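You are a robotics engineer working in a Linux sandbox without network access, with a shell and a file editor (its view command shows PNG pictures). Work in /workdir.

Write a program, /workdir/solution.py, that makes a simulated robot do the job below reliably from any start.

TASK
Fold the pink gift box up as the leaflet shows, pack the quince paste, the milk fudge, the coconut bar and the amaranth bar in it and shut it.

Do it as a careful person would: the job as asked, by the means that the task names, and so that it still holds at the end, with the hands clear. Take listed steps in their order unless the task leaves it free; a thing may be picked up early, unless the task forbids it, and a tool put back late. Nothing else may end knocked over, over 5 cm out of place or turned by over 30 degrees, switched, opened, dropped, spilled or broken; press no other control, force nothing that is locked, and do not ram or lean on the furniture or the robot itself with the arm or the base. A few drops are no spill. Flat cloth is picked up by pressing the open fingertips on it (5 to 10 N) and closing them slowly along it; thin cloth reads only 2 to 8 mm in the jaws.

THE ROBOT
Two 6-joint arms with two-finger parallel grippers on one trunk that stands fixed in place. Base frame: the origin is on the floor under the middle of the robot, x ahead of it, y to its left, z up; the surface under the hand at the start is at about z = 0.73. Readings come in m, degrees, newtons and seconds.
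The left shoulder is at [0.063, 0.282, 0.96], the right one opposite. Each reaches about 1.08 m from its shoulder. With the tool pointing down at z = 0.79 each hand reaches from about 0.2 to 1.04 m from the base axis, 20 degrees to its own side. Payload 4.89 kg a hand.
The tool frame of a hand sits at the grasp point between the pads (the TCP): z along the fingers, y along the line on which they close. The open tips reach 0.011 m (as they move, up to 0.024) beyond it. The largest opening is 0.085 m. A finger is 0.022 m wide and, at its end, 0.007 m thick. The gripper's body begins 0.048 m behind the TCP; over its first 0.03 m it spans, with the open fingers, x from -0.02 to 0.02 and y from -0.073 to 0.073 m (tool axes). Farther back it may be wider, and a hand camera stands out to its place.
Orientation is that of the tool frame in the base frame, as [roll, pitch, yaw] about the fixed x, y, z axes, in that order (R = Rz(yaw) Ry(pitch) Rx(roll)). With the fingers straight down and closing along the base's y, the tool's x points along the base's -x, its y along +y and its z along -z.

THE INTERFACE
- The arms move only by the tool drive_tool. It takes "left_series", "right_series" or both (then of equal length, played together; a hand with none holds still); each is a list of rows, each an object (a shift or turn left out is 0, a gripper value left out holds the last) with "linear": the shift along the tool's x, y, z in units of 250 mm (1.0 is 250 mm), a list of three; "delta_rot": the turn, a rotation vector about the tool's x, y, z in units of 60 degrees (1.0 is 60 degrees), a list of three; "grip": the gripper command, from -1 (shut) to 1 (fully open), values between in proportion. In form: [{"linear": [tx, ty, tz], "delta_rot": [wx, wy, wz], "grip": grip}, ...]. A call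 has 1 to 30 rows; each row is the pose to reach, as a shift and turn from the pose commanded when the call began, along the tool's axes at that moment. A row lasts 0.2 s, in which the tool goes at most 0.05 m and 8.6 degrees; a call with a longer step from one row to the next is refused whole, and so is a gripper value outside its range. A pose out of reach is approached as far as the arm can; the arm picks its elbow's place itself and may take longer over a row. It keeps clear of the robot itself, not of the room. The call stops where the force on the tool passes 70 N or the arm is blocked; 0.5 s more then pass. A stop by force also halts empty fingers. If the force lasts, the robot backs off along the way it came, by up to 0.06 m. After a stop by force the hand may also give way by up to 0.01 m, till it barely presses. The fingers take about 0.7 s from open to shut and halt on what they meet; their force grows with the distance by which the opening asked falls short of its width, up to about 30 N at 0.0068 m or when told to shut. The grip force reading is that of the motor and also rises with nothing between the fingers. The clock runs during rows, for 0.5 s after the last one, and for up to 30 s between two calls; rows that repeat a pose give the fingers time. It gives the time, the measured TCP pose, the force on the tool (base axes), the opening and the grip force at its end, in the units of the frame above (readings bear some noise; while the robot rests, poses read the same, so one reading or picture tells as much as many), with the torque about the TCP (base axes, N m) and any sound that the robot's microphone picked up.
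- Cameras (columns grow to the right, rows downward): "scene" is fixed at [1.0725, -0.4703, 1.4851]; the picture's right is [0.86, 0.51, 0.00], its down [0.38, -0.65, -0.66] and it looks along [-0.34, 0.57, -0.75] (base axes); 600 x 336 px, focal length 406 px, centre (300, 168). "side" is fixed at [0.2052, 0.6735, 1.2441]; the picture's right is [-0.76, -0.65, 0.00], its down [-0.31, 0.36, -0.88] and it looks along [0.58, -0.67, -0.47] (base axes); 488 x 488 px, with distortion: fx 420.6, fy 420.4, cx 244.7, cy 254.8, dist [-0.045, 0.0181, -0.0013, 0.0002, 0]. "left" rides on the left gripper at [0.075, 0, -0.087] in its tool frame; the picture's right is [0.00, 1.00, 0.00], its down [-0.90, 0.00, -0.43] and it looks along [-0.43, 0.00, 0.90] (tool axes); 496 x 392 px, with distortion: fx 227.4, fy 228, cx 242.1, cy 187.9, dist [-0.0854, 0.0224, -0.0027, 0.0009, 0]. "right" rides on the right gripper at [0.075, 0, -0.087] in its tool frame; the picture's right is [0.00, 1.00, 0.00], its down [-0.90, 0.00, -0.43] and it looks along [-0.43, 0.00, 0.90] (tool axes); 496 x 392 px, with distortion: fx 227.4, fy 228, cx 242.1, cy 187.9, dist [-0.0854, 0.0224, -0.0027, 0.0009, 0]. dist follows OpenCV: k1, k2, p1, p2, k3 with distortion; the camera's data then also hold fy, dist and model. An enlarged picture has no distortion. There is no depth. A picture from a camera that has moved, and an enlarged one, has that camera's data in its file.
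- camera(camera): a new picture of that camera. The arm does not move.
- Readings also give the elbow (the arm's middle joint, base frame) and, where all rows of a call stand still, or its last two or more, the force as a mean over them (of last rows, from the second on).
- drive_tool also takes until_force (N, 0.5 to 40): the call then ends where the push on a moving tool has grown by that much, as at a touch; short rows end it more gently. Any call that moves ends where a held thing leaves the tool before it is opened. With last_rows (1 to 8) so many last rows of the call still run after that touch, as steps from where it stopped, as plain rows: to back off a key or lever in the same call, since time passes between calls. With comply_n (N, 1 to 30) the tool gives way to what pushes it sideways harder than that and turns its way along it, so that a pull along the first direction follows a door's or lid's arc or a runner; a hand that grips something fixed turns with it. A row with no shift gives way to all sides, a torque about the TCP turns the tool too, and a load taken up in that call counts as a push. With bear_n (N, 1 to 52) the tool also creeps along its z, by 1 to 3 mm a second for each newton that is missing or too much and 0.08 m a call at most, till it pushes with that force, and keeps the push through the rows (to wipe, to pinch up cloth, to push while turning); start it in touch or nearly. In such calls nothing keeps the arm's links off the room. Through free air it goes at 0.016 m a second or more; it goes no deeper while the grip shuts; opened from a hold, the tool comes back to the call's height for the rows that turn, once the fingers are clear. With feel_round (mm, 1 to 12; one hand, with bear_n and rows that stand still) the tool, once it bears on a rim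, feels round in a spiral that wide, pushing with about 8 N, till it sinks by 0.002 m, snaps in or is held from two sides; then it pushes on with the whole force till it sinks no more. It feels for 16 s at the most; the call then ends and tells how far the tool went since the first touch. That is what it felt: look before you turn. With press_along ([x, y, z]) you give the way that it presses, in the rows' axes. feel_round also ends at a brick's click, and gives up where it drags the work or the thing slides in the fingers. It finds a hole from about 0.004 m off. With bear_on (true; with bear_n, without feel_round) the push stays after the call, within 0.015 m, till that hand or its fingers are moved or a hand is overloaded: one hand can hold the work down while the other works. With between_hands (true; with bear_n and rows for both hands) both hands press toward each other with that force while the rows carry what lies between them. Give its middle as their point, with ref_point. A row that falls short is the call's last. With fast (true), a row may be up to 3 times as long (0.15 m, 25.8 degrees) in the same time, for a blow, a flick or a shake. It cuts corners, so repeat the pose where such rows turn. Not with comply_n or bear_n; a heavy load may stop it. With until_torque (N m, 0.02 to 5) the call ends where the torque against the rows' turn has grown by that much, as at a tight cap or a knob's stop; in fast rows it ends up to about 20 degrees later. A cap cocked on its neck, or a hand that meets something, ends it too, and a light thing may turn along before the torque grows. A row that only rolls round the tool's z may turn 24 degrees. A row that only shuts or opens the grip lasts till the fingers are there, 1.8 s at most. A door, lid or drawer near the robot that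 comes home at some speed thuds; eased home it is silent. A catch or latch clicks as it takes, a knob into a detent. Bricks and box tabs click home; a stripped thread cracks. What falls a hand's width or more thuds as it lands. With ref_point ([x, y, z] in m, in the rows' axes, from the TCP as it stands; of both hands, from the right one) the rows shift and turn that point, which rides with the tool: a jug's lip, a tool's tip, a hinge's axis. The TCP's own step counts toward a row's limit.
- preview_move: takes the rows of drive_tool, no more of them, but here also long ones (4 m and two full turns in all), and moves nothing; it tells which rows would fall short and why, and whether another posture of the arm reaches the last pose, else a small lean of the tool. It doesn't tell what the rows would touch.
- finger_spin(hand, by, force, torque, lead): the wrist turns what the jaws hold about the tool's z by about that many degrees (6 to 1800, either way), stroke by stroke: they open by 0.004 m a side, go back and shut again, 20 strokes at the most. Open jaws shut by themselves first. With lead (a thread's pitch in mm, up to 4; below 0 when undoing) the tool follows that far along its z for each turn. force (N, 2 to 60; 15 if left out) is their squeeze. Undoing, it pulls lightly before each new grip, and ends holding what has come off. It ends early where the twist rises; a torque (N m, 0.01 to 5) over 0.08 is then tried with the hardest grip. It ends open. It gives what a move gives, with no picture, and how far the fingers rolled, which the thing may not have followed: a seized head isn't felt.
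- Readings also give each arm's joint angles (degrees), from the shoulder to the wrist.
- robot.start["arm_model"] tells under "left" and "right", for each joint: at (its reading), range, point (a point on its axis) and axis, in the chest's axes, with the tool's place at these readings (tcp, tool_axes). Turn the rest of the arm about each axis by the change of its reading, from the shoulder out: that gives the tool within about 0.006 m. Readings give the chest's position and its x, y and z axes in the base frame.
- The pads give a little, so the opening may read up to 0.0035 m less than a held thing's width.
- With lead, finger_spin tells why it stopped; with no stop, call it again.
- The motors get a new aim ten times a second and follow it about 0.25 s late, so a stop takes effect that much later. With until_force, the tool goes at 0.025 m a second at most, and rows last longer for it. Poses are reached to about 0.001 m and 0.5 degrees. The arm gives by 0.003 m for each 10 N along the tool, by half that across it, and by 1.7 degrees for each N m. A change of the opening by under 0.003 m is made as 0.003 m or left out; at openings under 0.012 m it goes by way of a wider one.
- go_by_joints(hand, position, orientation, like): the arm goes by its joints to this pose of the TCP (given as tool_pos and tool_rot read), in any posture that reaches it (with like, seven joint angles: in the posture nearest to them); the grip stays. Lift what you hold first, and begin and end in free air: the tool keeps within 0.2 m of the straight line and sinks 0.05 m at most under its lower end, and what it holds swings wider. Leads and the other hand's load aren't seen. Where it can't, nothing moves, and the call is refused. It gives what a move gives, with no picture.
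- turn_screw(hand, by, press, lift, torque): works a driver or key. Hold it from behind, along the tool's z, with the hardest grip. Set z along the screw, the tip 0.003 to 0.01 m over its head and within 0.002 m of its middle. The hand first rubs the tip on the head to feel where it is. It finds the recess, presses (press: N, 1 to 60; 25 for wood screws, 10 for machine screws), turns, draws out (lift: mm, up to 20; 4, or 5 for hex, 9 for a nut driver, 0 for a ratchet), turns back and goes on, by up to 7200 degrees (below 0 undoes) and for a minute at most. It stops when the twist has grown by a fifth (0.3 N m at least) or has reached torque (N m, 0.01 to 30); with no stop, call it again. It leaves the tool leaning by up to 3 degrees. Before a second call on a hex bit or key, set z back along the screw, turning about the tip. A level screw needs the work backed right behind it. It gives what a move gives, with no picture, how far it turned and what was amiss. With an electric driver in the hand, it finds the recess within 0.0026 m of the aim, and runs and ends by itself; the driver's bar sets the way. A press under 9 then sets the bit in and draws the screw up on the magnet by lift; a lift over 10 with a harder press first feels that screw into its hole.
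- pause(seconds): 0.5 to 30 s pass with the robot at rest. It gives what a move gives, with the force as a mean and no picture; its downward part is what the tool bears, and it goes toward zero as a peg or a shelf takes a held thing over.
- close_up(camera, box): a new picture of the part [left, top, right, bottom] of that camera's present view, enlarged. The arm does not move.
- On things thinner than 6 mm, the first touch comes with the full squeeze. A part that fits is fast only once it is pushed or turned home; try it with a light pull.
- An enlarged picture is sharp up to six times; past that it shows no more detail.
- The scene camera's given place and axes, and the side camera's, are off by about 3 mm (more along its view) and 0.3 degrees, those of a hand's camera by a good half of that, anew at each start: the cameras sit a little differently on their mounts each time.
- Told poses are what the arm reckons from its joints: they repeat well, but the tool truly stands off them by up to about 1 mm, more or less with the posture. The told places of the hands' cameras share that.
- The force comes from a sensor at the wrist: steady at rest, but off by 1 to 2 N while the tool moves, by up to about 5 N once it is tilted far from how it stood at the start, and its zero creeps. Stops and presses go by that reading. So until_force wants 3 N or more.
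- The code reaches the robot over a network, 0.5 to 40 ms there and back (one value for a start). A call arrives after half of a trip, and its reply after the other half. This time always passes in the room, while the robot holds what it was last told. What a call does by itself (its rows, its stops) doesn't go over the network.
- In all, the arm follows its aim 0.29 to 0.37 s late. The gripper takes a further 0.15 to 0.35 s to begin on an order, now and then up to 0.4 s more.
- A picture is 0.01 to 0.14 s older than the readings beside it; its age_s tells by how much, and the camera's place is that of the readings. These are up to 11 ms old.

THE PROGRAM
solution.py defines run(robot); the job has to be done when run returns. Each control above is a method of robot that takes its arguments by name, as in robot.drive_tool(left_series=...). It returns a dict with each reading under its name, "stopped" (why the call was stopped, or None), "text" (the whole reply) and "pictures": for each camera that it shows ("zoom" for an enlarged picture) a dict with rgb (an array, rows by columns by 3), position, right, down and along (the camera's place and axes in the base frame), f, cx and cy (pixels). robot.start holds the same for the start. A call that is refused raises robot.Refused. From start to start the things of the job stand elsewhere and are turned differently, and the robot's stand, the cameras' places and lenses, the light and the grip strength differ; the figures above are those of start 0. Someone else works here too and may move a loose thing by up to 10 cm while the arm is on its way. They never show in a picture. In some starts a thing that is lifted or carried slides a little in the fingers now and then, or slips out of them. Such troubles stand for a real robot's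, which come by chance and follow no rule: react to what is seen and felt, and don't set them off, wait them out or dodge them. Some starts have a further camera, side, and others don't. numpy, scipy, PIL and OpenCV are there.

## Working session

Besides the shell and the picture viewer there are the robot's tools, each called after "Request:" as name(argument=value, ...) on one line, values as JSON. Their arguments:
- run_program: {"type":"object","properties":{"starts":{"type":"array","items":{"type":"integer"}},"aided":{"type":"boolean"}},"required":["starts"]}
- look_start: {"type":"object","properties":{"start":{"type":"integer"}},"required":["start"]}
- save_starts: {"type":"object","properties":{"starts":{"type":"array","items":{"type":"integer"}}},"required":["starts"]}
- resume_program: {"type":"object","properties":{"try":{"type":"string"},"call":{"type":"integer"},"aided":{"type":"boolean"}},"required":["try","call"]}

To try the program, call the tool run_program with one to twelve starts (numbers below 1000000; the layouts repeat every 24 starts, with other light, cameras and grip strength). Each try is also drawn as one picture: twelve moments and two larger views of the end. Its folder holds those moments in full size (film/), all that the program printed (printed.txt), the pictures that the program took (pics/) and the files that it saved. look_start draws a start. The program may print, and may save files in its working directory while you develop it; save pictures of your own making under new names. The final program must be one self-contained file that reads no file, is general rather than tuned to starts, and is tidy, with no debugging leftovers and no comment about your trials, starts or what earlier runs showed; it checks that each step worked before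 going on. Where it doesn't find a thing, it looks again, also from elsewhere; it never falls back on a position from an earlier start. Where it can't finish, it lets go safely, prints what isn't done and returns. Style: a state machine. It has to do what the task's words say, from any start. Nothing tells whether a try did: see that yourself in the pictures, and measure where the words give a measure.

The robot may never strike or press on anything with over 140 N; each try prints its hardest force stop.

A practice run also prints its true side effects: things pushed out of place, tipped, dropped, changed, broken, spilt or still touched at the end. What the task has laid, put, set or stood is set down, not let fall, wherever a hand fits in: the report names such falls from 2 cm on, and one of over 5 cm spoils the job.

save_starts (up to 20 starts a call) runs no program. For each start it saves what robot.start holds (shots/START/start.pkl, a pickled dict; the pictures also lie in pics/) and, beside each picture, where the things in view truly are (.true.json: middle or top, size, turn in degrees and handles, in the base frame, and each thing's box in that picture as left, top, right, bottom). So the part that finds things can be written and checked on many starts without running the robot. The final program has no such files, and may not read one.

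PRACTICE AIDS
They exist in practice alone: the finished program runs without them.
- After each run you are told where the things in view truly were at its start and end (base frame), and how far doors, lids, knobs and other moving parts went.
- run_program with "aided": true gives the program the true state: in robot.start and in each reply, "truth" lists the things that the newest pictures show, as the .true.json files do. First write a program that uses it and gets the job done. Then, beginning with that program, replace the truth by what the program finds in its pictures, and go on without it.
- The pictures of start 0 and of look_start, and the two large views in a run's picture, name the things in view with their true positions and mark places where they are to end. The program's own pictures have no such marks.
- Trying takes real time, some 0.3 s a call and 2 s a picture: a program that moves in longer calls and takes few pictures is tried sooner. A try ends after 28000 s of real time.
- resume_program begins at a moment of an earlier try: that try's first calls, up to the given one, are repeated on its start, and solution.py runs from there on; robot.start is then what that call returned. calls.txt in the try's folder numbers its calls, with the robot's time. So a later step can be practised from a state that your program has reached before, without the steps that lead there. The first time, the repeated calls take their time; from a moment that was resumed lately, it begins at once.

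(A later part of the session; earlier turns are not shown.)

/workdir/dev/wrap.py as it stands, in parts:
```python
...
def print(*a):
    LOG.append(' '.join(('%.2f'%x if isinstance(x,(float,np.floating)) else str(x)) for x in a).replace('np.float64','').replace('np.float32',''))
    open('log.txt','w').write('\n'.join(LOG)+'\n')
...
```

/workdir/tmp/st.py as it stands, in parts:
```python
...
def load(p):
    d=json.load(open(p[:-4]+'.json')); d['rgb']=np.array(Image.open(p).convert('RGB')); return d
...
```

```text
truly, parts that move: pink gift box right inner wall turns from 90 (shut) to 0 (open) degrees: 0 at the start, 0 to 108 on the way, 88.6 at the end; pink gift box right wall top turns from 90 (shut) to 0 (open) degrees: 0 at the start, -0.1 to 102.5 on the way, 91.6 at the end; pink gift box right outer wall turns from 90 (shut) to 0 (open) degrees: -0 at the start, -0 to 90.5 on the way, 89.5 at the end; pink gift box right back ear turns from 90 (shut) to 0 (open) degrees: 0 at the start, -27.7 to 153.9 on the way, 89.5 at the end; pink gift box left front ear turns from 90 (shut) to 0 (open) degrees: -0 at the start, -27.7 to 160.3 on the way, 89.5 at the end; pink gift box right lid wing turns from 90 (shut) to 0 (open) degrees: 0 at the start, 0 to 144.1 on the way, 87.8 at the end; pink gift box right front ear turns from 90 (shut) to 0 (open) degrees: -0 at the start, -27.7 to 157.4 on the way, 89.5 at the end; pink gift box left outer wall turns from 90 (shut) to 0 (open) degrees: -0 at the start, -0 to 90.5 on the way, 89.5 at the end

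start 98: the program ran to its end; ended at 672 s after 393 calls; force stops 0; side effects: none; picture: runs/096_start98/film.png
truly, at the start (base frame, m): pink gift box middle [0.726, 0.099, 0.731], turned -85.0 degrees; quince paste middle [0.64, 0.437, 0.739], turned -162.0 degrees; pink gift box inside top [0.73, 0.1, 0.732], turned -85.0 degrees; milk fudge middle [0.842, -0.101, 0.739], turned 135.0 degrees; coconut bar middle [0.682, -0.167, 0.739], turned -63.0 degrees; amaranth bar middle [0.825, 0.292, 0.739], turned -125.0 degrees; pink gift box right inner wall middle [0.739, -0.068, 0.731], turned to 0.0 degrees (shut 90.0, open 0.0); pink gift box left inner wall middle [0.713, 0.267, 0.731], turned to 0.0 degrees (shut 90.0, open 0.0); brass wing nut middle [0.79, 0.497, 0.83], turned -90.0 degrees; pink gift box left front ear middle [0.64, 0.199, 0.731], turned to -0.0 degrees (shut 90.0, open 0.0); pink gift box right wall top middle [0.737, -0.041, 0.731], turned to 0.0 degrees (shut 90.0, open 0.0); pink gift box left wall top middle [0.715, 0.239, 0.731], turned to 0.0 degrees (shut 90.0, open 0.0); pink gift box left outer wall middle [0.717, 0.211, 0.731], turned to -0.0 degrees (shut 90.0, open 0.0); pink gift box right front ear middle [0.657, -0.013, 0.731], turned to -0.0 degrees (shut 90.0, open 0.0); pink gift box right outer wall middle [0.735, -0.012, 0.731], turned to -0.0 degrees (shut 90.0, open 0.0); mill bridge middle [0.79, 0.561, 0.819], turned -90.0 degrees
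truly, at the end (base frame, m): pink gift box middle [0.632, 0.085, 0.731], turned -90.0 degrees; quince paste middle [0.652, 0.125, 0.741], turned -90.0 degrees; pink gift box inside top [0.636, 0.085, 0.732], turned -90.0 degrees; milk fudge middle [0.652, 0.049, 0.741], turned 91.0 degrees; coconut bar middle [0.61, 0.043, 0.741], turned -91.0 degrees; amaranth bar middle [0.611, 0.12, 0.741], turned -90.0 degrees; pink gift box left wall top middle [0.632, 0.169, 0.783], turned to 90.0 degrees (shut 90.0, open 0.0); pink gift box right wall top middle [0.632, 0.001, 0.783], turned to 90.8 degrees (shut 90.0, open 0.0); pink gift box left back ear middle [0.662, 0.169, 0.755], turned to 89.5 degrees (shut 90.0, open 0.0); pink gift box left outer wall middle [0.632, 0.171, 0.757], turned to 89.5 degrees (shut 90.0, open 0.0); pink gift box left lid wing middle [0.631, 0.163, 0.763], turned to 87.9 degrees (shut 90.0, open 0.0); pink gift box left inner wall middle [0.632, 0.167, 0.757], turned to 90.0 degrees (shut 90.0, open 0.0); pink gift box right lid wing middle [0.631, 0.007, 0.763], turned to 88.4 degrees (shut 90.0, open 0.0); pink gift box right outer wall middle [0.632, -0.001, 0.757], turned to 89.5 degrees (shut 90.0, open 0.0); pink gift box left front ear middle [0.602, 0.169, 0.756], turned to 89.5 degrees (shut 90.0, open 0.0); pink gift box right inner wall middle [0.632, 0.004, 0.757], turned to 88.7 degrees (shut 90.0, open 0.0)
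truly, parts that move: pink gift box right inner wall turns from 90 (shut) to 0 (open) degrees: 0 at the start, 0 to 108.3 on the way, 88.7 at the end; pink gift box left inner wall turns from 90 (shut) to 0 (open) degrees: 0 at the start, 0 to 104.6 on the way, 90 at the end; pink gift box left front ear turns from 90 (shut) to 0 (open) degrees: -0 at the start, -27.7 to 161.9 on the way, 89.5 at the end; pink gift box right wall top turns from 90 (shut) to 0 (open) degrees: 0 at the start, -0.1 to 103 on the way, 90.8 at the end; pink gift box left wall top turns from 90 (shut) to 0 (open) degrees: 0 at the start, -0.1 to 102.8 on the way, 90 at the end; pink gift box left outer wall turns from 90 (shut) to 0 (open) degrees: -0 at the start, -0 to 90.5 on the way, 89.5 at the end; pink gift box right front ear turns from 90 (shut) to 0 (open) degrees: -0 at the start, -27.7 to 158.4 on the way, 89.5 at the end; pink gift box right outer wall turns from 90 (shut) to 0 (open) degrees: -0 at the start, -0 to 90.5 on the way, 89.5 at the end

start 102: the program ran to its end; ended at 613 s after 347 calls; force stops 0; side effects: none; picture: runs/096_start102/film.png
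truly, at the start (base frame, m): pink gift box middle [0.755, 0.004, 0.731], turned -50.0 degrees; quince paste middle [0.638, 0.294, 0.739], turned 103.0 degrees; pink gift box inside top [0.759, 0.007, 0.732], turned -50.0 degrees; milk fudge middle [0.842, -0.253, 0.739], turned -48.0 degrees; coconut bar middle [0.652, -0.302, 0.739], turned 71.0 degrees; amaranth bar middle [0.723, 0.294, 0.739], turned 87.0 degrees; brass wing nut middle [0.79, 0.397, 0.83], turned -90.0 degrees; mill bridge middle [0.79, 0.461, 0.819], turned -90.0 degrees; brass wing nut middle [0.79, 0.525, 0.83], turned -90.0 degrees; new grinding disc middle [0.87, 0.321, 0.742], turned -90.0 degrees; pink gift box left inner wall middle [0.648, 0.133, 0.731], turned to 0.0 degrees (shut 90.0, open 0.0); pink gift box left lid wing middle [0.817, 0.18, 0.731], turned to 0.0 degrees (shut 90.0, open 0.0); pink gift box left back ear middle [0.747, 0.136, 0.731], turned to 0.0 degrees (shut 90.0, open 0.0); pink gift box left wall top middle [0.666, 0.112, 0.731], turned to 0.0 degrees (shut 90.0, open 0.0); pink gift box front wall middle [0.695, -0.047, 0.731], turned to 0.0 degrees (shut 90.0, open 0.0); pink gift box left outer wall middle [0.684, 0.09, 0.731], turned to -0.0 degrees (shut 90.0, open 0.0)
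truly, at the end (base frame, m): pink gift box middle [0.635, -0.022, 0.731], turned -90.0 degrees; quince paste middle [0.656, 0.021, 0.741], turned 88.0 degrees; pink gift box inside top [0.639, -0.022, 0.732], turned -90.0 degrees; milk fudge middle [0.656, -0.056, 0.741], turned -90.0 degrees; coconut bar middle [0.614, -0.064, 0.741], turned 88.0 degrees; amaranth bar middle [0.615, 0.014, 0.741], turned 89.0 degrees; pink gift box right wall top middle [0.634, -0.105, 0.783], turned to 90.4 degrees (shut 90.0, open 0.0); pink gift box left wall top middle [0.635, 0.062, 0.783], turned to 90.8 degrees (shut 90.0, open 0.0); pink gift box right back ear middle [0.664, -0.105, 0.755], turned to 89.5 degrees (shut 90.0, open 0.0); pink gift box right outer wall middle [0.634, -0.108, 0.757], turned to 89.5 degrees (shut 90.0, open 0.0); pink gift box right lid wing middle [0.633, -0.1, 0.763], turned to 87.9 degrees (shut 90.0, open 0.0); pink gift box right inner wall middle [0.634, -0.103, 0.757], turned to 89.7 degrees (shut 90.0, open 0.0); pink gift box left outer wall middle [0.635, 0.064, 0.757], turned to 89.5 degrees (shut 90.0, open 0.0); pink gift box left lid wing middle [0.633, 0.056, 0.763], turned to 88.1 degrees (shut 90.0, open 0.0); pink gift box right front ear middle [0.604, -0.105, 0.756], turned to 89.5 degrees (shut 90.0, open 0.0); pink gift box left inner wall middle [0.635, 0.059, 0.757], turned to 89.0 degrees (shut 90.0, open 0.0)
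truly, parts that move: pink gift box left inner wall turns from 90 (shut) to 0 (open) degrees: 0 at the start, 0 to 107.6 on the way, 89 at the end; pink gift box left lid wing turns from 90 (shut) to 0 (open) degrees: 0 at the start, 0 to 142.4 on the way, 88.1 at the end; pink gift box left back ear turns from 90 (shut) to 0 (open) degrees: 0 at the start, -27.7 to 149.2 on the way, 89.5 at the end; pink gift box left wall top turns from 90 (shut) to 0 (open) degrees: 0 at the start, -0.1 to 102.8 on the way, 90.8 at the end; pink gift box front wall turns from 90 (shut) to 0 (open) degrees: 0 at the start, 0 to 150.2 on the way, 89.2 at the end; pink gift box left outer wall turns from 90 (shut) to 0 (open) degrees: -0 at the start, -0.1 to 90.4 on the way, 89.5 at the end; pink gift box right front ear turns from 90 (shut) to 0 (open) degrees: -0 at the start, -27.7 to 158.5 on the way, 89.5 at the end; pink gift box right outer wall turns from 90 (shut) to 0 (open) degrees: -0 at the start, -0 to 90.5 on the way, 89.5 at the end

start 103: the program ran to its end; ended at 697 s after 395 calls; force stops 0; side effects: none; picture: runs/096_start103/film.png
truly, at the start (base frame, m): pink gift box middle [0.775, -0.052, 0.731], turned -98.0 degrees; quince paste middle [0.608, 0.176, 0.739], turned 96.0 degrees; pink gift box inside top [0.779, -0.052, 0.732], turned -98.0 degrees; milk fudge middle [0.85, -0.25, 0.739], turned -138.0 degrees; coconut bar middle [0.983, -0.207, 0.739], turned 64.0 degrees; amaranth bar middle [0.685, 0.267, 0.739], turned 85.0 degrees; brass wing nut middle [0.79, 0.397, 0.83], turned -90.0 degrees; mill bridge middle [0.79, 0.461, 0.819], turned -90.0 degrees; brass wing nut middle [0.79, 0.525, 0.83], turned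 -90.0 degrees; new grinding disc middle [0.87, 0.321, 0.742], turned -90.0 degrees; pink gift box left inner wall middle [0.8, 0.114, 0.731], turned to 0.0 degrees (shut 90.0, open 0.0); pink gift box left front ear middle [0.714, 0.065, 0.731], turned to -0.0 degrees (shut 90.0, open 0.0); pink gift box left wall top middle [0.796, 0.087, 0.731], turned to 0.0 degrees (shut 90.0, open 0.0); pink gift box right inner wall middle [0.751, -0.218, 0.731], turned to 0.0 degrees (shut 90.0, open 0.0); pink gift box left outer wall middle [0.792, 0.059, 0.731], turned to -0.0 degrees (shut 90.0, open 0.0); pink gift box right wall top middle [0.755, -0.191, 0.731], turned to 0.0 degrees (shut 90.0, open 0.0)
truly, at the end (base frame, m): pink gift box middle [0.635, -0.02, 0.731], turned -90.0 degrees; quince paste middle [0.656, 0.02, 0.741], turned 88.0 degrees; pink gift box inside top [0.639, -0.02, 0.732], turned -90.0 degrees; milk fudge middle [0.656, -0.056, 0.741], turned 90.0 degrees; coconut bar middle [0.614, -0.06, 0.741], turned 88.0 degrees; amaranth bar middle [0.615, 0.017, 0.741], turned 89.0 degrees; pink gift box right wall top middle [0.634, -0.104, 0.783], turned to 90.3 degrees (shut 90.0, open 0.0); pink gift box left wall top middle [0.636, 0.064, 0.783], turned to 90.5 degrees (shut 90.0, open 0.0); pink gift box right back ear middle [0.664, -0.104, 0.755], turned to 89.5 degrees (shut 90.0, open 0.0); pink gift box right outer wall middle [0.634, -0.106, 0.757], turned to 89.5 degrees (shut 90.0, open 0.0); pink gift box right lid wing middle [0.633, -0.098, 0.763], turned to 87.9 degrees (shut 90.0, open 0.0); pink gift box right inner wall middle [0.634, -0.101, 0.757], turned to 89.8 degrees (shut 90.0, open 0.0); pink gift box left lid wing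 middle [0.634, 0.058, 0.763], turned to 87.7 degrees (shut 90.0, open 0.0); pink gift box left outer wall middle [0.636, 0.066, 0.757], turned to 89.5 degrees (shut 90.0, open 0.0); pink gift box right front ear middle [0.604, -0.103, 0.756], turned to 89.5 degrees (shut 90.0, open 0.0); pink gift box left inner wall middle [0.636, 0.061, 0.757], turned to 89.7 degrees (shut 90.0, open 0.0)
truly, parts that move: pink gift box left inner wall turns from 90 (shut) to 0 (open) degrees: 0 at the start, 0 to 107.7 on the way, 89.7 at the end; pink gift box left front ear turns from 90 (shut) to 0 (open) degrees: -0 at the start, -27.4 to 160.7 on the way, 89.5 at the end; pink gift box left wall top turns from 90 (shut) to 0 (open) degrees: 0 at the start, -0.1 to 102.8 on the way, 90.5 at the end; pink gift box right inner wall turns from 90 (shut) to 0 (open) degrees: 0 at the start, 0 to 108.2 on the way, 89.8 at the end; pink gift box left outer wall turns from 90 (shut) to 0 (open) degrees: -0 at the start, -0 to 90.5 on the way, 89.5 at the end; pink gift box right wall top turns from 90 (shut) to 0 (open) degrees: 0 at the start, -0.1 to 102.2 on the way, 90.3 at the end; pink gift box right outer wall turns from 90 (shut) to 0 (open) degrees: -0 at the start, -0 to 90.5 on the way, 89.5 at the end; pink gift box right back ear turns from 90 (shut) to 0 (open) degrees: 0 at the start, -27.7 to 152.1 on the way, 89.5 at the end

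start 105: the program ran to its end; ended at 722 s after 408 calls; force stops 0; side effects: none; picture: runs/096_start105/film.png
truly, at the start (base frame, m): pink gift box middle [0.826, -0.011, 0.731], turned 96.0 degrees; quince paste middle [0.624, 0.314, 0.739], turned 10.0 degrees; pink gift box inside top [0.822, -0.012, 0.732], turned 96.0 degrees; milk fudge middle [0.802, -0.267, 0.739], turned 130.0 degrees; coconut bar middle [0.626, -0.275, 0.739], turned -68.0 degrees; amaranth bar middle [0.679, 0.181, 0.739], turned -30.0 degrees; brass wing nut middle [0.74, 0.397, 0.83], turned -90.0 degrees; pink gift box right inner wall middle [0.808, 0.156, 0.731], turned to 0.0 degrees (shut 90.0, open 0.0); pink gift box right back ear middle [0.737, 0.086, 0.731], turned to 0.0 degrees (shut 90.0, open 0.0); pink gift box right wall top middle [0.811, 0.128, 0.731], turned to 0.0 degrees (shut 90.0, open 0.0); new grinding disc middle [0.82, 0.321, 0.742], turned -90.0 degrees; pink gift box right lid wing middle [0.657, 0.067, 0.731], turned to 0.0 degrees (shut 90.0, open 0.0); mill bridge middle [0.74, 0.461, 0.819], turned -90.0 degrees; pink gift box right outer wall middle [0.814, 0.1, 0.731], turned to -0.0 degrees (shut 90.0, open 0.0); pink gift box right front ear middle [0.892, 0.103, 0.731], turned to -0.0 degrees (shut 90.0, open 0.0); brass wing nut middle [0.74, 0.525, 0.83], turned -90.0 degrees
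truly, at the end (base frame, m): pink gift box middle [0.583, -0.002, 0.731], turned -90.0 degrees; quince paste middle [0.604, 0.039, 0.741], turned 89.0 degrees; pink gift box inside top [0.587, -0.002, 0.732], turned -90.0 degrees; milk fudge middle [0.605, -0.038, 0.741], turned 90.0 degrees; coconut bar middle [0.563, -0.044, 0.741], turned -91.0 degrees; amaranth bar middle [0.564, 0.034, 0.741], turned -90.0 degrees; pink gift box right wall top middle [0.583, -0.086, 0.783], turned to 90.2 degrees (shut 90.0, open 0.0); pink gift box left wall top middle [0.583, 0.082, 0.783], turned to 92.2 degrees (shut 90.0, open 0.0); pink gift box right back ear middle [0.612, -0.086, 0.755], turned to 89.5 degrees (shut 90.0, open 0.0); pink gift box right outer wall middle [0.583, -0.088, 0.757], turned to 89.5 degrees (shut 90.0, open 0.0); pink gift box right lid wing middle [0.581, -0.08, 0.763], turned to 87.9 degrees (shut 90.0, open 0.0); pink gift box right inner wall middle [0.583, -0.083, 0.757], turned to 89.9 degrees (shut 90.0, open 0.0); pink gift box left lid wing middle [0.581, 0.076, 0.763], turned to 87.7 degrees (shut 90.0, open 0.0); pink gift box left outer wall middle [0.583, 0.084, 0.757], turned to 89.5 degrees (shut 90.0, open 0.0); pink gift box right front ear middle [0.552, -0.085, 0.756], turned to 89.5 degrees (shut 90.0, open 0.0); pink gift box left inner wall middle [0.583, 0.079, 0.757], turned to 88.0 degrees (shut 90.0, open 0.0)
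truly, parts that move: pink gift box right inner wall turns from 90 (shut) to 0 (open) degrees: 0 at the start, 0 to 106.7 on the way, 89.9 at the end; pink gift box right back ear turns from 90 (shut) to 0 (open) degrees: 0 at the start, -27.7 to 150.2 on the way, 89.5 at the end; pink gift box right wall top turns from 90 (shut) to 0 (open) degrees: 0 at the start, -0.1 to 101.6 on the way, 90.2 at the end; pink gift box right lid wing turns from 90 (shut) to 0 (open) degrees: 0 at the start, 0 to 142.8 on the way, 87.9 at the end; pink gift box right outer wall turns from 90 (shut) to 0 (open) degrees: -0 at the start, -0 to 90.5 on the way, 89.5 at the end; pink gift box right front ear turns from 90 (shut) to 0 (open) degrees: -0 at the start, -27.7 to 160 on the way, 89.5 at the end; pink gift box left back ear turns from 90 (shut) to 0 (open) degrees: 0 at the start, -27.7 to 149.6 on the way, 89.5 at the end; pink gift box left outer wall turns from 90 (shut) to 0 (open) degrees: -0 at the start, -0 to 90.5 on the way, 89.5 at the end

start 106: the program ran to its end; ended at 631 s after 348 calls; force stops 0; side effects: none; picture: runs/096_start106/film.png
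truly, at the start (base frame, m): pink gift box middle [0.688, -0.105, 0.731], turned -84.0 degrees; quince paste middle [0.919, 0.088, 0.739], turned 30.0 degrees; pink gift box inside top [0.692, -0.105, 0.732], turned -84.0 degrees; milk fudge middle [0.74, -0.383, 0.739], turned 2.0 degrees; coconut bar middle [0.881, -0.323, 0.739], turned 100.0 degrees; amaranth bar middle [0.748, 0.147, 0.739], turned -9.0 degrees; pink gift box left front ear middle [0.6, -0.007, 0.731], turned to -0.0 degrees (shut 90.0, open 0.0); pink gift box left inner wall middle [0.671, 0.062, 0.731], turned to 0.0 degrees (shut 90.0, open 0.0); pink gift box left wall top middle [0.674, 0.034, 0.731], turned to 0.0 degrees (shut 90.0, open 0.0); pink gift box right front ear middle [0.622, -0.219, 0.731], turned to -0.0 degrees (shut 90.0, open 0.0); pink gift box left outer wall middle [0.677, 0.006, 0.731], turned to -0.0 degrees (shut 90.0, open 0.0); pink gift box right inner wall middle [0.706, -0.273, 0.731], turned to 0.0 degrees (shut 90.0, open 0.0); pink gift box right wall top middle [0.703, -0.245, 0.731], turned to 0.0 degrees (shut 90.0, open 0.0); pink gift box front wall middle [0.61, -0.114, 0.731], turned to 0.0 degrees (shut 90.0, open 0.0); pink gift box right outer wall middle [0.7, -0.217, 0.731], turned to -0.0 degrees (shut 90.0, open 0.0); pink gift box left back ear middle [0.755, 0.009, 0.731], turned to 0.0 degrees (shut 90.0, open 0.0)
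truly, at the end (base frame, m): pink gift box middle [0.632, -0.046, 0.731], turned -90.0 degrees; quince paste middle [0.653, -0.004, 0.741], turned 90.0 degrees; pink gift box inside top [0.636, -0.046, 0.732], turned -90.0 degrees; milk fudge middle [0.654, -0.08, 0.741], turned -89.0 degrees; coconut bar middle [0.61, -0.087, 0.741], turned 91.0 degrees; amaranth bar middle [0.612, -0.01, 0.741], turned -89.0 degrees; pink gift box right wall top middle [0.633, -0.13, 0.783], turned to 90.8 degrees (shut 90.0, open 0.0); pink gift box left wall top middle [0.632, 0.038, 0.783], turned to 90.8 degrees (shut 90.0, open 0.0); pink gift box right back ear middle [0.662, -0.13, 0.755], turned to 89.5 degrees (shut 90.0, open 0.0); pink gift box right outer wall middle [0.633, -0.132, 0.757], turned to 89.5 degrees (shut 90.0, open 0.0); pink gift box right lid wing middle [0.631, -0.124, 0.763], turned to 87.9 degrees (shut 90.0, open 0.0); pink gift box right inner wall middle [0.633, -0.127, 0.757], turned to 89.3 degrees (shut 90.0, open 0.0); pink gift box left lid wing middle [0.63, 0.032, 0.763], turned to 87.7 degrees (shut 90.0, open 0.0); pink gift box left outer wall middle [0.632, 0.04, 0.757], turned to 89.5 degrees (shut 90.0, open 0.0); pink gift box right front ear middle [0.602, -0.13, 0.756], turned to 89.5 degrees (shut 90.0, open 0.0); pink gift box left inner wall middle [0.632, 0.035, 0.757], turned to 89.4 degrees (shut 90.0, open 0.0)
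truly, parts that move: pink gift box left front ear turns from 90 (shut) to 0 (open) degrees: -0 at the start, -27.7 to 158.3 on the way, 89.5 at the end; pink gift box left inner wall turns from 90 (shut) to 0 (open) degrees: 0 at the start, 0 to 108 on the way, 89.4 at the end; pink gift box left wall top turns from 90 (shut) to 0 (open) degrees: 0 at the start, -0.1 to 102.9 on the way, 90.8 at the end; pink gift box right front ear turns from 90 (shut) to 0 (open) degrees: -0 at the start, -27.7 to 160 on the way, 89.5 at the end; pink gift box left outer wall turns from 90 (shut) to 0 (open) degrees: -0 at the start, -0 to 90.5 on the way, 89.5 at the end; pink gift box right inner wall turns from 90 (shut) to 0 (open) degrees: 0 at the start, 0 to 107.1 on the way, 89.3 at the end; pink gift box right wall top turns from 90 (shut) to 0 (open) degrees: 0 at the start, -0.1 to 102.1 on the way, 90.8 at the end; pink gift box front wall turns from 90 (shut) to 0 (open) degrees: 0 at the start, 0 to 150 on the way, 89.1 at the end

start 107: the program ran to its end; ended at 421 s after 270 calls; force stops 1, the hardest at 70 N; side effects: none; picture: runs/096_start107/film.png
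truly, at the start (base frame, m): pink gift box middle [0.686, 0.089, 0.731], turned -93.0 degrees; quince paste middle [0.704, 0.414, 0.739], turned 1.0 degrees; pink gift box inside top [0.69, 0.089, 0.732], turned -93.0 degrees; milk fudge middle [0.861, -0.141, 0.739], turned 87.0 degrees; coconut bar middle [0.67, -0.191, 0.739], turned 150.0 degrees; amaranth bar middle [0.921, 0.273, 0.739], turned 64.0 degrees; pink gift box left inner wall middle [0.696, 0.257, 0.731], turned to 0.0 degrees (shut 90.0, open 0.0); pink gift box left wall top middle [0.694, 0.229, 0.731], turned to 0.0 degrees (shut 90.0, open 0.0); pink gift box left front ear middle [0.614, 0.2, 0.731], turned to -0.0 degrees (shut 90.0, open 0.0); pink gift box left outer wall middle [0.692, 0.201, 0.731], turned to -0.0 degrees (shut 90.0, open 0.0); brass wing nut middle [0.79, 0.497, 0.83], turned -90.0 degrees; pink gift box left back ear middle [0.77, 0.191, 0.731], turned to 0.0 degrees (shut 90.0, open 0.0); pink gift box front wall middle [0.607, 0.094, 0.731], turned to 0.0 degrees (shut 90.0, open 0.0); pink gift box right front ear middle [0.602, -0.013, 0.731], turned to -0.0 degrees (shut 90.0, open 0.0); mill bridge middle [0.79, 0.561, 0.819], turned -90.0 degrees; pink gift box right inner wall middle [0.677, -0.079, 0.731], turned to 0.0 degrees (shut 90.0, open 0.0)
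truly, at the end (base frame, m): pink gift box middle [0.596, 0.081, 0.731], turned -91.0 degrees; quince paste middle [0.704, 0.414, 0.739], turned 1.0 degrees; pink gift box inside top [0.6, 0.081, 0.732], turned -91.0 degrees; milk fudge middle [0.861, -0.141, 0.739], turned 87.0 degrees; coconut bar middle [0.67, -0.191, 0.739], turned 150.0 degrees; amaranth bar middle [0.932, 0.294, 0.739], turned 90.0 degrees; pink gift box left lid wing middle [0.682, 0.175, 0.832], turned to 0.0 degrees (shut 90.0, open 0.0); pink gift box right lid wing middle [0.678, -0.018, 0.832], turned to 0.0 degrees (shut 90.0, open 0.0); pink gift box right inner wall middle [0.592, -0.087, 0.731], turned to 0.1 degrees (shut 90.0, open 0.0); pink gift box left inner wall middle [0.6, 0.249, 0.731], turned to 0.1 degrees (shut 90.0, open 0.0); pink gift box tuck flap middle [0.71, 0.078, 0.898], turned to 1.1 degrees (shut 90.0, open 0.0); pink gift box left back ear middle [0.661, 0.185, 0.754], turned to -12.1 degrees (shut 90.0, open 0.0); pink gift box right back ear middle [0.655, -0.027, 0.754], turned to -12.1 degrees (shut 90.0, open 0.0); pink gift box right wall top middle [0.593, -0.059, 0.731], turned to -0.0 degrees (shut 90.0, open 0.0); pink gift box left wall top middle [0.6, 0.221, 0.731], turned to -0.0 degrees (shut 90.0, open 0.0); pink gift box right front ear middle [0.532, -0.024, 0.754], turned to -0.6 degrees (shut 90.0, open 0.0)
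truly, parts that move: pink gift box left inner wall turns from 90 (shut) to 0 (open) degrees: 0 at the start, 0 to 0.1 on the way, 0.1 at the end; pink gift box left wall top turns from 90 (shut) to 0 (open) degrees: 0 at the start, -0.1 to 0 on the way, -0 at the end; pink gift box left front ear turns from 90 (shut) to 0 (open) degrees: -0 at the start, -9.5 to -0 on the way, -0.6 at the end; pink gift box left outer wall turns from 90 (shut) to 0 (open) degrees: -0 at the start, -0 to 0.1 on the way, 0.1 at the end; pink gift box left back ear turns from 90 (shut) to 0 (open) degrees: 0 at the start, -27.7 to 0 on the way, -12.1 at the end; pink gift box front wall turns from 90 (shut) to 0 (open) degrees: 0 at the start, 0 to 141.3 on the way, 72.2 at the end; pink gift box right front ear turns from 90 (shut) to 0 (open) degrees: -0 at the start, -9.5 to -0 on the way, -0.6 at the end; pink gift box right inner wall turns from 90 (shut) to 0 (open) degrees: 0 at the start, 0 to 0.1 on the way, 0.1 at the end

start 109: the program ran to its end; ended at 686 s after 402 calls; force stops 0; side effects: none; picture: runs/096_start109/film.png
truly, at the start (base frame, m): pink gift box middle [0.726, -0.032, 0.731], turned -68.0 degrees; quince paste middle [0.704, 0.214, 0.739], turned 148.0 degrees; pink gift box inside top [0.73, -0.03, 0.732], turned -68.0 degrees; milk fudge middle [0.743, -0.29, 0.739], turned 158.0 degrees; coconut bar middle [0.645, -0.258, 0.739], turned 111.0 degrees; amaranth bar middle [0.705, 0.318, 0.739], turned 65.0 degrees; brass wing nut middle [0.79, 0.397, 0.83], turned -90.0 degrees; mill bridge middle [0.79, 0.461, 0.819], turned -90.0 degrees; brass wing nut middle [0.79, 0.525, 0.83], turned -90.0 degrees; pink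 gift box left inner wall middle [0.663, 0.124, 0.731], turned to 0.0 degrees (shut 90.0, open 0.0); pink gift box right inner wall middle [0.79, -0.187, 0.731], turned to 0.0 degrees (shut 90.0, open 0.0); pink gift box right front ear middle [0.694, -0.16, 0.731], turned to -0.0 degrees (shut 90.0, open 0.0); pink gift box left wall top middle [0.673, 0.098, 0.731], turned to 0.0 degrees (shut 90.0, open 0.0); pink gift box right wall top middle [0.779, -0.162, 0.731], turned to 0.0 degrees (shut 90.0, open 0.0); new grinding disc middle [0.87, 0.321, 0.742], turned -90.0 degrees; pink gift box left back ear middle [0.758, 0.097, 0.731], turned to 0.0 degrees (shut 90.0, open 0.0)
truly, at the end (base frame, m): pink gift box middle [0.639, 0.005, 0.731], turned -89.0 degrees; quince paste middle [0.662, 0.046, 0.741], turned 90.0 degrees; pink gift box inside top [0.643, 0.005, 0.732], turned -89.0 degrees; milk fudge middle [0.663, -0.031, 0.741], turned 90.0 degrees; coconut bar middle [0.623, -0.037, 0.741], turned 90.0 degrees; amaranth bar middle [0.622, 0.041, 0.741], turned 91.0 degrees; pink gift box right wall top middle [0.639, -0.079, 0.783], turned to 90.9 degrees (shut 90.0, open 0.0); pink gift box left wall top middle [0.638, 0.089, 0.783], turned to 90.9 degrees (shut 90.0, open 0.0); pink gift box right back ear middle [0.669, -0.078, 0.755], turned to 89.5 degrees (shut 90.0, open 0.0); pink gift box right outer wall middle [0.639, -0.081, 0.757], turned to 89.5 degrees (shut 90.0, open 0.0); pink gift box right lid wing middle [0.637, -0.073, 0.764], turned to 88.7 degrees (shut 90.0, open 0.0); pink gift box right inner wall middle [0.639, -0.076, 0.757], turned to 88.3 degrees (shut 90.0, open 0.0); pink gift box left lid wing middle [0.636, 0.083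, 0.764], turned to 87.9 degrees (shut 90.0, open 0.0); pink gift box left outer wall middle [0.638, 0.091, 0.757], turned to 89.5 degrees (shut 90.0, open 0.0); pink gift box right front ear middle [0.609, -0.079, 0.756], turned to 89.5 degrees (shut 90.0, open 0.0); pink gift box left inner wall middle [0.638, 0.086, 0.757], turned to 89.1 degrees (shut 90.0, open 0.0)
truly, parts that move: pink gift box left inner wall turns from 90 (shut) to 0 (open) degrees: 0 at the start, 0 to 105.5 on the way, 89.1 at the end; pink gift box right inner wall turns from 90 (shut) to 0 (open) degrees: 0 at the start, 0 to 106.6 on the way, 88.3 at the end; pink gift box right front ear turns from 90 (shut) to 0 (open) degrees: -0 at the start, -27.1 to 156.8 on the way, 89.5 at the end; pink gift box left wall top turns from 90 (shut) to 0 (open) degrees: 0 at the start, -0.1 to 102.9 on the way, 90.9 at the end; pink gift box right wall top turns from 90 (shut) to 0 (open) degrees: 0 at the start, -0.1 to 101.8 on the way, 90.9 at the end; pink gift box left back ear turns from 90 (shut) to 0 (open) degrees: 0 at the start, -27.7 to 151.6 on the way, 89.5 at the end; pink gift box right outer wall turns from 90 (shut) to 0 (open) degrees: -0 at the start, -0 to 90.5 on the way, 89.5 at the end; pink gift box left lid wing turns from 90 (shut) to 0 (open) degrees: 0 at the start, 0 to 146 on the way, 87.9 at the end

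start 111: the program ran to its end; ended at 660 s after 371 calls; force stops 0; side effects: none; picture: runs/096_start111/film.png
truly, at the start (base frame, m): pink gift box middle [0.798, -0.119, 0.731], turned -105.0 degrees; quince paste middle [0.783, 0.16, 0.739], turned 129.0 degrees; pink gift box inside top [0.802, -0.12, 0.732], turned -105.0 degrees; milk fudge middle [0.823, -0.366, 0.739], turned 136.0 degrees; coconut bar middle [0.961, -0.307, 0.74], turned -51.0 degrees; amaranth bar middle [0.955, 0.03, 0.739], turned 84.0 degrees; pink gift box right inner wall middle [0.753, -0.281, 0.731], turned to 0.0 degrees (shut 90.0, open 0.0); pink gift box right front ear middle [0.695, -0.202, 0.731], turned to -0.0 degrees (shut 90.0, open 0.0); pink gift box left front ear middle [0.751, 0.004, 0.731], turned to -0.0 degrees (shut 90.0, open 0.0); pink gift box right wall top middle [0.761, -0.255, 0.731], turned to 0.0 degrees (shut 90.0, open 0.0); pink gift box right outer wall middle [0.768, -0.227, 0.731], turned to 0.0 degrees (shut 90.0, open 0.0); brass wing nut middle [0.84, 0.297, 0.83], turned -90.0 degrees; pink gift box front wall middle [0.722, -0.098, 0.731], turned to -0.0 degrees (shut 90.0, open 0.0); pink gift box left inner wall middle [0.842, 0.043, 0.731], turned to 0.0 degrees (shut 90.0, open 0.0); pink gift box left wall top middle [0.835, 0.016, 0.731], turned to -0.0 degrees (shut 90.0, open 0.0); pink gift box left outer wall middle [0.828, -0.011, 0.731], turned to -0.0 degrees (shut 90.0, open 0.0)
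truly, at the end (base frame, m): pink gift box middle [0.682, -0.088, 0.731], turned -90.0 degrees; quince paste middle [0.702, -0.045, 0.741], turned 89.0 degrees; pink gift box inside top [0.686, -0.088, 0.732], turned -90.0 degrees; milk fudge middle [0.702, -0.122, 0.741], turned 90.0 degrees; coconut bar middle [0.661, -0.127, 0.741], turned 89.0 degrees; amaranth bar middle [0.662, -0.05, 0.741], turned 90.0 degrees; pink gift box right wall top middle [0.682, -0.171, 0.783], turned to 92.9 degrees (shut 90.0, open 0.0); pink gift box left wall top middle [0.682, -0.004, 0.783], turned to 89.0 degrees (shut 90.0, open 0.0); pink gift box right back ear middle [0.712, -0.171, 0.755], turned to 89.5 degrees (shut 90.0, open 0.0); pink gift box right outer wall middle [0.682, -0.174, 0.757], turned to 89.5 degrees (shut 90.0, open 0.0); pink gift box right lid wing middle [0.68, -0.166, 0.763], turned to 87.9 degrees (shut 90.0, open 0.0); pink gift box right inner wall middle [0.682, -0.169, 0.757], turned to 87.2 degrees (shut 90.0, open 0.0); pink gift box right front ear middle [0.651, -0.171, 0.756], turned to 89.5 degrees (shut 90.0, open 0.0); pink gift box left lid wing middle [0.68, -0.01, 0.763], turned to 88.8 degrees (shut 90.0, open 0.0); pink gift box left outer wall middle [0.682, -0.002, 0.757], turned to 89.5 degrees (shut 90.0, open 0.0); pink gift box left inner wall middle [0.682, -0.007, 0.758], turned to 90.2 degrees (shut 90.0, open 0.0)
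truly, parts that move: pink gift box right inner wall turns from 90 (shut) to 0 (open) degrees: 0 at the start, 0 to 106.3 on the way, 87.2 at the end; pink gift box right front ear turns from 90 (shut) to 0 (open) degrees: -0 at the start, -28.1 to 158.6 on the way, 89.5 at the end; pink gift box left front ear turns from 90 (shut) to 0 (open) degrees: -0 at the start, -28.1 to 159.3 on the way, 89.5 at the end; pink gift box right wall top turns from 90 (shut) to 0 (open) degrees: 0 at the start, -0.1 to 102.9 on the way, 92.9 at the end; pink gift box right outer wall turns from 90 (shut) to 0 (open) degrees: 0 at the start, 0 to 90.5 on the way, 89.5 at the end; pink gift box front wall turns from 90 (shut) to 0 (open) degrees: -0 at the start, -0 to 150.3 on the way, 89 at the end; pink gift box left inner wall turns from 90 (shut) to 0 (open) degrees: 0 at the start, 0 to 107.9 on the way, 90.2 at the end; pink gift box left wall top turns from 90 (shut) to 0 (open) degrees: -0 at the start, -0.1 to 102.8 on the way, 89 at the end

start 114: the program ran to its end; ended at 717 s after 406 calls; force stops 0; side effects: none; picture: runs/096_start114/film.png
truly, at the start (base frame, m): pink gift box middle [0.732, -0.067, 0.731], turned -70.0 degrees; quince paste middle [0.734, 0.242, 0.739], turned 145.0 degrees; pink gift box inside top [0.736, -0.065, 0.732], turned -70.0 degrees; milk fudge middle [0.777, -0.282, 0.74], turned -82.0 degrees; coconut bar middle [0.928, -0.288, 0.739], turned 93.0 degrees; amaranth bar middle [0.947, 0.146, 0.739], turned 27.0 degrees; brass wing nut middle [0.79, 0.397, 0.83], turned -90.0 degrees; pink gift box right front ear middle [0.696, -0.194, 0.731], turned to -0.0 degrees (shut 90.0, open 0.0); pink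 gift box left inner wall middle [0.674, 0.091, 0.731], turned to 0.0 degrees (shut 90.0, open 0.0); pink gift box left wall top middle [0.684, 0.065, 0.731], turned to 0.0 degrees (shut 90.0, open 0.0); pink gift box front wall middle [0.658, -0.094, 0.731], turned to 0.0 degrees (shut 90.0, open 0.0); mill bridge middle [0.79, 0.461, 0.819], turned -90.0 degrees; pink gift box left outer wall middle [0.693, 0.038, 0.731], turned to -0.0 degrees (shut 90.0, open 0.0); pink gift box right inner wall middle [0.791, -0.225, 0.731], turned to -0.0 degrees (shut 90.0, open 0.0); pink gift box right wall top middle [0.781, -0.198, 0.731], turned to -0.0 degrees (shut 90.0, open 0.0); pink gift box left back ear middle [0.768, 0.06, 0.731], turned to 0.0 degrees (shut 90.0, open 0.0)
truly, at the end (base frame, m): pink gift box middle [0.632, -0.022, 0.731], turned -90.0 degrees; quince paste middle [0.653, 0.02, 0.741], turned 90.0 degrees; pink gift box inside top [0.636, -0.022, 0.732], turned -90.0 degrees; milk fudge middle [0.652, -0.057, 0.741], turned -91.0 degrees; coconut bar middle [0.612, -0.063, 0.741], turned 89.0 degrees; amaranth bar middle [0.612, 0.014, 0.741], turned 89.0 degrees; pink gift box right wall top middle [0.632, -0.105, 0.783], turned to 90.8 degrees (shut 90.0, open 0.0); pink gift box left wall top middle [0.632, 0.062, 0.783], turned to 91.1 degrees (shut 90.0, open 0.0); pink gift box right back ear middle [0.662, -0.105, 0.755], turned to 89.5 degrees (shut 90.0, open 0.0); pink gift box right outer wall middle [0.632, -0.108, 0.757], turned to 89.5 degrees (shut 90.0, open 0.0); pink gift box right lid wing middle [0.631, -0.1, 0.763], turned to 87.9 degrees (shut 90.0, open 0.0); pink gift box right inner wall middle [0.632, -0.103, 0.757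], turned to 89.3 degrees (shut 90.0, open 0.0); pink gift box left lid wing middle [0.631, 0.057, 0.763], turned to 87.7 degrees (shut 90.0, open 0.0); pink gift box left outer wall middle [0.632, 0.065, 0.757], turned to 89.5 degrees (shut 90.0, open 0.0); pink gift box right front ear middle [0.602, -0.105, 0.756], turned to 89.5 degrees (shut 90.0, open 0.0); pink gift box left inner wall middle [0.632, 0.06, 0.757], turned to 89.1 degrees (shut 90.0, open 0.0)
truly, parts that move: pink gift box right front ear turns from 90 (shut) to 0 (open) degrees: -0 at the start, -29.9 to 158.9 on the way, 89.5 at the end; pink gift box left inner wall turns from 90 (shut) to 0 (open) degrees: 0 at the start, 0 to 105.6 on the way, 89.1 at the end; pink gift box left wall top turns from 90 (shut) to 0 (open) degrees: 0 at the start, -0.1 to 102.9 on the way, 91.1 at the end; pink gift box front wall turns from 90 (shut) to 0 (open) degrees: 0 at the start, 0 to 150.7 on the way, 89.2 at the end; pink gift box left outer wall turns from 90 (shut) to 0 (open) degrees: -0 at the start, -0 to 90.5 on the way, 89.5 at the end; pink gift box right inner wall turns from 90 (shut) to 0 (open) degrees: -0 at the start, -0 to 105.5 on the way, 89.3 at the end; pink gift box right wall top turns from 90 (shut) to 0 (open) degrees: -0 at the start, -0.1 to 102.8 on the way, 90.8 at the end; pink gift box left back ear turns from 90 (shut) to 0 (open) degrees: 0 at the start, -30 to 151.9 on the way, 89.5 at the end
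```

```bash
cd /workdir && dev/lg.sh 096
```

```text
== start102: 1 parks, 3 drags, [613s #347] end
   pick 293 ama l 58 6 w=54.8 F=15.3 ([0.723, 0.294, 0.739], 87.0) [-1. -1.]
== start103: 3 parks, 3 drags, [697s #395] end
   ! 270 pick_up/close_on_sweet row 6 (left hand): the held thing left the tool l:z0.755 w54.3 F1.5
   pick 272 qui l 58 20 w=53.9 F=0.4 ([0.606, 0.27, 0.739], 90.0) [-1. -3.]
== start105: 1 parks, 7 drags, [722s #408] end
   pick 285 qui l 58 20 w=54.3 F=1.2 ([0.624, 0.314, 0.739], 10.0) [ 0. -2.]
   pick 331 coc r 58 6 w=58.0 F=4.8 ([0.626, -0.275, 0.739], -68.0) [ 1. -3.]
== start106: 2 parks, 2 drags, [631s #348] end
   pick 225 qui l 58 20 w=53.6 F=0.7 ([0.693, 0.246, 0.739], 85.0) [ 0. -1.]
== start107: 1 parks, 16 drags, [421s #270] end
   ! 98 front_wall/set_front_wall row 18 (right hand): the force on the tool passed its limit at 70 N (the readings are from after the stop) l:z0.779 w0.0 F31.5
FRONT_WALL: stopped in row 18 (right hand): the force on the tool passed its limit at 70 N (the readings are from after the stop); the commanded pose is now the measured one
#98 RECOVER 170s 594,81,-89.9 e(1,-2,-0)
DRAG: the blank is out of reach
#112 RECOVER 189s 597,82,-91.3 e(1,-1,0)
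DRAG: the blank is out of reach
#124 RECOVER 206s 597,82,-91.3 e(1,-1,0)
DRAG: the blank is out of reach
#136 RECOVER 224s 597,82,-91.3 e(1,-1,0)
DRAG: the blank is out of reach
#148 RECOVER 242s 597,82,-91.3 e(1,-1,0)
DRAG: the blank is out of reach
#160 RECOVER 259s 597,82,-91.3 e(1,-1,0)
DRAG: the blank is out of reach
#172 RECOVER 278s 597,82,-91.3 e(1,-1,0)
DRAG: the blank is out of reach
#184 RECOVER 296s 597,82,-91.3 e(1,-1,0)
DRAG: the blank is out of reach
#196 RECOVER 314s 597,82,-91.3 e(1,-1,0)
DRAG: the blank is out of reach
#208 RECOVER 332s 597,82,-91.3 e(1,-1,0)
DRAG: the blank is out of reach
#220 RECOVER 350s 597,82,-91.3 e(1,-1,0)
DRAG: the blank is out of reach
#232 RECOVER 368s 597,82,-91.3 e(1,-1,0)
DRAG: the blank is out of reach
#244 RECOVER 386s 597,82,-91.3 e(1,-1,0)
DRAG: the blank is out of reach
#256 RECOVER 404s 597,82,-91.3 e(1,-1,0)
DRAG: the blank is out of reach
Not done: front wall, left front ear, left back ear, right front ear, right back ear, left inner wall, right inner wall, quince paste, milk fudge, coconut bar, amaranth bar, left wing, right
#268 GIVE_UP 421s 597,82,-91.3 e(1,-1,0)
== start108: 3 parks, 3 drags, [673s #368] end
   ! 30 park/carry row 10 (right hand): the held thing left the tool r:z0.785 w55.2 F0.0
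PARK: the sweet has slipped out of the fingers
#31 RECOVER 58s 720,49,-53.2 e(0,1,0)
   pick 245 qui l 58 20 w=53.9 F=1.1 ([0.735, 0.288, 0.739], 85.0) [-2. -1.]
== start109: 2 parks, 3 drags, [686s #402] end
PACK: the box has been moved
#319 RECOVER 539s 639,5,-89.6 e(-1,-3,-0)
== start111: 2 parks, 3 drags, [660s #371] end
== start114: 3 parks, 2 drags, [717s #406] end
   pick 230 qui l 58 20 w=84.8 F=0.1 ([0.662, 0.204, 0.739], 143.0) None
PACK: the quince paste is not where it was
#230 RECOVER 426s 633,-21,-89.8 e(-1,2,1)
   pick 283 qui l 58 20 w=54.0 F=1.2 ([0.663, 0.27, 0.739], 90.0) [-1. -1.]
   pick 329 coc r 58 6 w=58.1 F=4.9 ([0.928, -0.288, 0.739], 93.0) [-0. -1.]
== start97: 5 parks, 3 drags, [729s #415] end
   pick 75 ama l 34 18 w=58.4 F=0.0 ([0.954, 0.315, 0.739], -178.0) None
PARK: the amaranth bar is not where it was
#75 RECOVER 116s 737,99,-124.5 e(-0,-0,1)
   pick 292 qui l 58 20 w=54.0 F=1.1 ([0.712, 0.44, 0.739], 75.0) [-0. -3.]
== start98: 3 parks, 3 drags, [672s #393] end
== start99: 2 parks, 3 drags, [659s #371] end
   pick 317 ama l 58 6 w=55.3 F=14.2 ([0.713, 0.277, 0.739], -76.0) [-1. -2.]
```

```bash
cd /workdir && for f in runs/0{70,72,81,90,91,96}_*/log.txt; do grep -m1 " BACK_WALL" $f | grep -o "e([^)]*)" | cut -d, -f2; done | sed 's/-0/0/' | sort -n | uniq -c; sed -n 1,22p runs/096_start107/log.txt | cut -c1-160; sed -n 92,100p runs/096_start107/calls.txt
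```

```text
      9 -3
     23 -2
     30 -1
      7 0
#2 SURVEY 16s 686,90,-93.2 e(1,-0,0) site [592.  80.] -1 coc0.87e1 qui0.54e3 mil0.49e3 ama0.37e3
   pick 28 ama l 58 6 w=54.8 F=12.6 ([0.921, 0.273, 0.739], 64.0) [ 0. -1.]
#15 PARK 48s 686,90,-93.2 e(1,-0,0)
#33 SURVEY 53s 686,89,-93.2 e(0,0,0)
#38 DRAG 72s 686,89,-93.2 e(0,0,0)
#48 SURVEY 77s 604,82,-90.2 e(1,-0,0)
#53 DRAG 95s 604,82,-90.2 e(1,-0,0)
#63 SURVEY 112s 594,81,-89.9 e(1,-0,-0)
#76 BACK_WALL 151s 594,81,-89.9 e(1,-2,-0) bw=84/83 l=-16/-16
   ! 98 front_wall/set_front_wall row 18 (right hand): the force on the tool passed its limit at 70 N (the readings are from after the stop) l:z0.779 w0.0 F31.5
#94 FRONT_WALL 163s 594,81,-89.9 e(1,-2,-0)
FRONT_WALL: stopped in row 18 (right hand): the force on the tool passed its limit at 70 N (the readings are from after the stop); the commanded pose is now the
#98 RECOVER 170s 594,81,-89.9 e(1,-2,-0)
#102 SURVEY 185s 597,82,-91.3 e(1,-1,0)
#112 DRAG 185s 597,82,-91.3 e(1,-1,0)
DRAG: the blank is out of reach
#112 RECOVER 189s 597,82,-91.3 e(1,-1,0)
#114 SURVEY 203s 597,82,-91.3 e(1,-1,0)
#124 DRAG 203s 597,82,-91.3 e(1,-1,0)
DRAG: the blank is out of reach
#124 RECOVER 206s 597,82,-91.3 e(1,-1,0)
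#126 SURVEY 220s 597,82,-91.3 e(1,-1,0)
92 149.4 s pause
93 149.4 s close_up
94 150.8 s drive_tool
95 153.4 s drive_tool
96 155.7 s drive_tool
97 158.8 s drive_tool
98 162.9 s drive_tool
99 165.6 s drive_tool
100 166.9 s drive_tool
```

```bash
cd /workdir && grep -n "" runs/096_start109/log.txt | sed -n 22,48p | cut -c1-170; python3 - <<'E'
import json
L=json.load(open('runs/096_start109/looks.json'))
for i,l in enumerate(L):
    if 305<l['n']<325: print(i,l['n'],l['hand'],l['by'][0],l['box'],[ (t['centre'],t['yaw']) for t in l['truth'] if t['name']=='pink gift box'])
E
ls runs/096_start109/pics | grep -n "png" | sed -n 70,95p | tr '\n' ' '
```

```text
22:#189 SIDE_WALLS 370s 594,5,-89.7 e(-1,0,-0) row=90/? rwt=90/91 riw=90/88
23:   pinch_front_wall w=1.9 F=15.2
24:   ! 216 side_walls/wrap_side_wall row 13 (left hand): the held thing left the tool l:z0.764 w20.9 F1.1
25:   ! 224 press_side_wall/bear  heard: click, click
26:#206 SIDE_WALLS 410s 594,5,-89.7 e(-0,0,-0) low=90/? lwt=90/? liw=90/?
27:#228 SLIDE 418s 639,5,-89.6 e(-1,-3,-0)
28:   pick 248 qui l 58 20 w=54.0 F=2.0 ([0.758, 0.222, 0.739], 90.0) [-1. -1.]
29:#235 PACK 448s 639,5,-89.6 e(-1,-3,-0) qui [-35.  24.] 0 (array([-36.,  23.,  11.]), 0)
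30:   pick 271 mil r 58 20 w=55.1 F=6.8 ([0.743, -0.29, 0.739], 158.0) [ 1. -2.]
31:#258 PACK 480s 639,5,-89.6 e(-1,-3,-0) mil [36. 24.] 0 (array([36., 23., 11.]), 0)
32:   pick 294 coc r 58 6 w=58.1 F=6.1 ([0.907, -0.222, 0.739], 90.0) [ 1. -1.]
33:#281 PACK 511s 639,5,-89.6 e(-1,-3,-0) coc [ 36. -16.] 0 (array([ 35., -17.,  11.]), 0)
34:   pick 317 ama l 58 6 w=55.9 F=7.7 ([0.705, 0.318, 0.739], 65.0) [0. 0.]
35:#304 PACK 529s 639,5,-89.6 e(-1,-3,-0)
36:PACK: the box has been moved
37:#319 RECOVER 539s 639,5,-89.6 e(-1,-3,-0)
38:#325 SURVEY 553s 638,6,-89.5 e(-0,-2,-0)
39:   pick 348 ama l 58 6 w=55.5 F=7.6 ([0.706, 0.318, 0.739], 66.0) [-1.  1.]
40:#335 PACK 585s 638,5,-89.4 e(-1,-2,-1) ama [-35. -14.] 0 (array([-36., -16.,  11.]), 0)
41:   pinch_flap w=1.9 F=14.9
42:#362 WINGS 608s 638,5,-89.4 e(-1,-3,0) lw=93/85
43:   pinch_flap w=1.9 F=14.8
44:#371 WINGS 635s 638,5,-89.4 e(-1,-2,-1) rw=93/83
45:#382 FLAP 660s 638,5,-89.4 e(-1,1,0) l=0/-2 f=52/?
46:#392 LID 686s 638,5,-89.4 e(0,1,0) l=90/? f=90/?
47:[686s #402] end
60 309 left pack/logged_pick/pick_up/sight_sweet/look [[0.6388049790894653, 0.005428110412546782, 0.73], -89.57709435184584, 1] [([0.636, 0.006, 0.731], -90.0)]
61 312 left pack/logged_pick/pick_up/sight_sweet/look [[0.6388049790894653, 0.005428110412546782, 0.73], -89.57709435184584, 1] [([0.636, 0.006, 0.731], -90.0)]
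62 319 right <module>/run/work/wrapper/pack [[0.6388049790894653, 0.005428110412546782, 0.73], -89.57709435184584, 1] [([0.636, 0.006, 0.731], -90.0)]
140:370_zoom.png 142:372_zoom.png 144:376_zoom.png 146:377_zoom.png 148:382_zoom.png 150:385_zoom.png 152:393_zoom.png 154:395_zoom.png 156:400_zoom.png 158:404_zoom.png 160:405_zoom.png 162:415_zoom.png 164:427_zoom.png 166:437_zoom.png 168:448_zoom.png 
```

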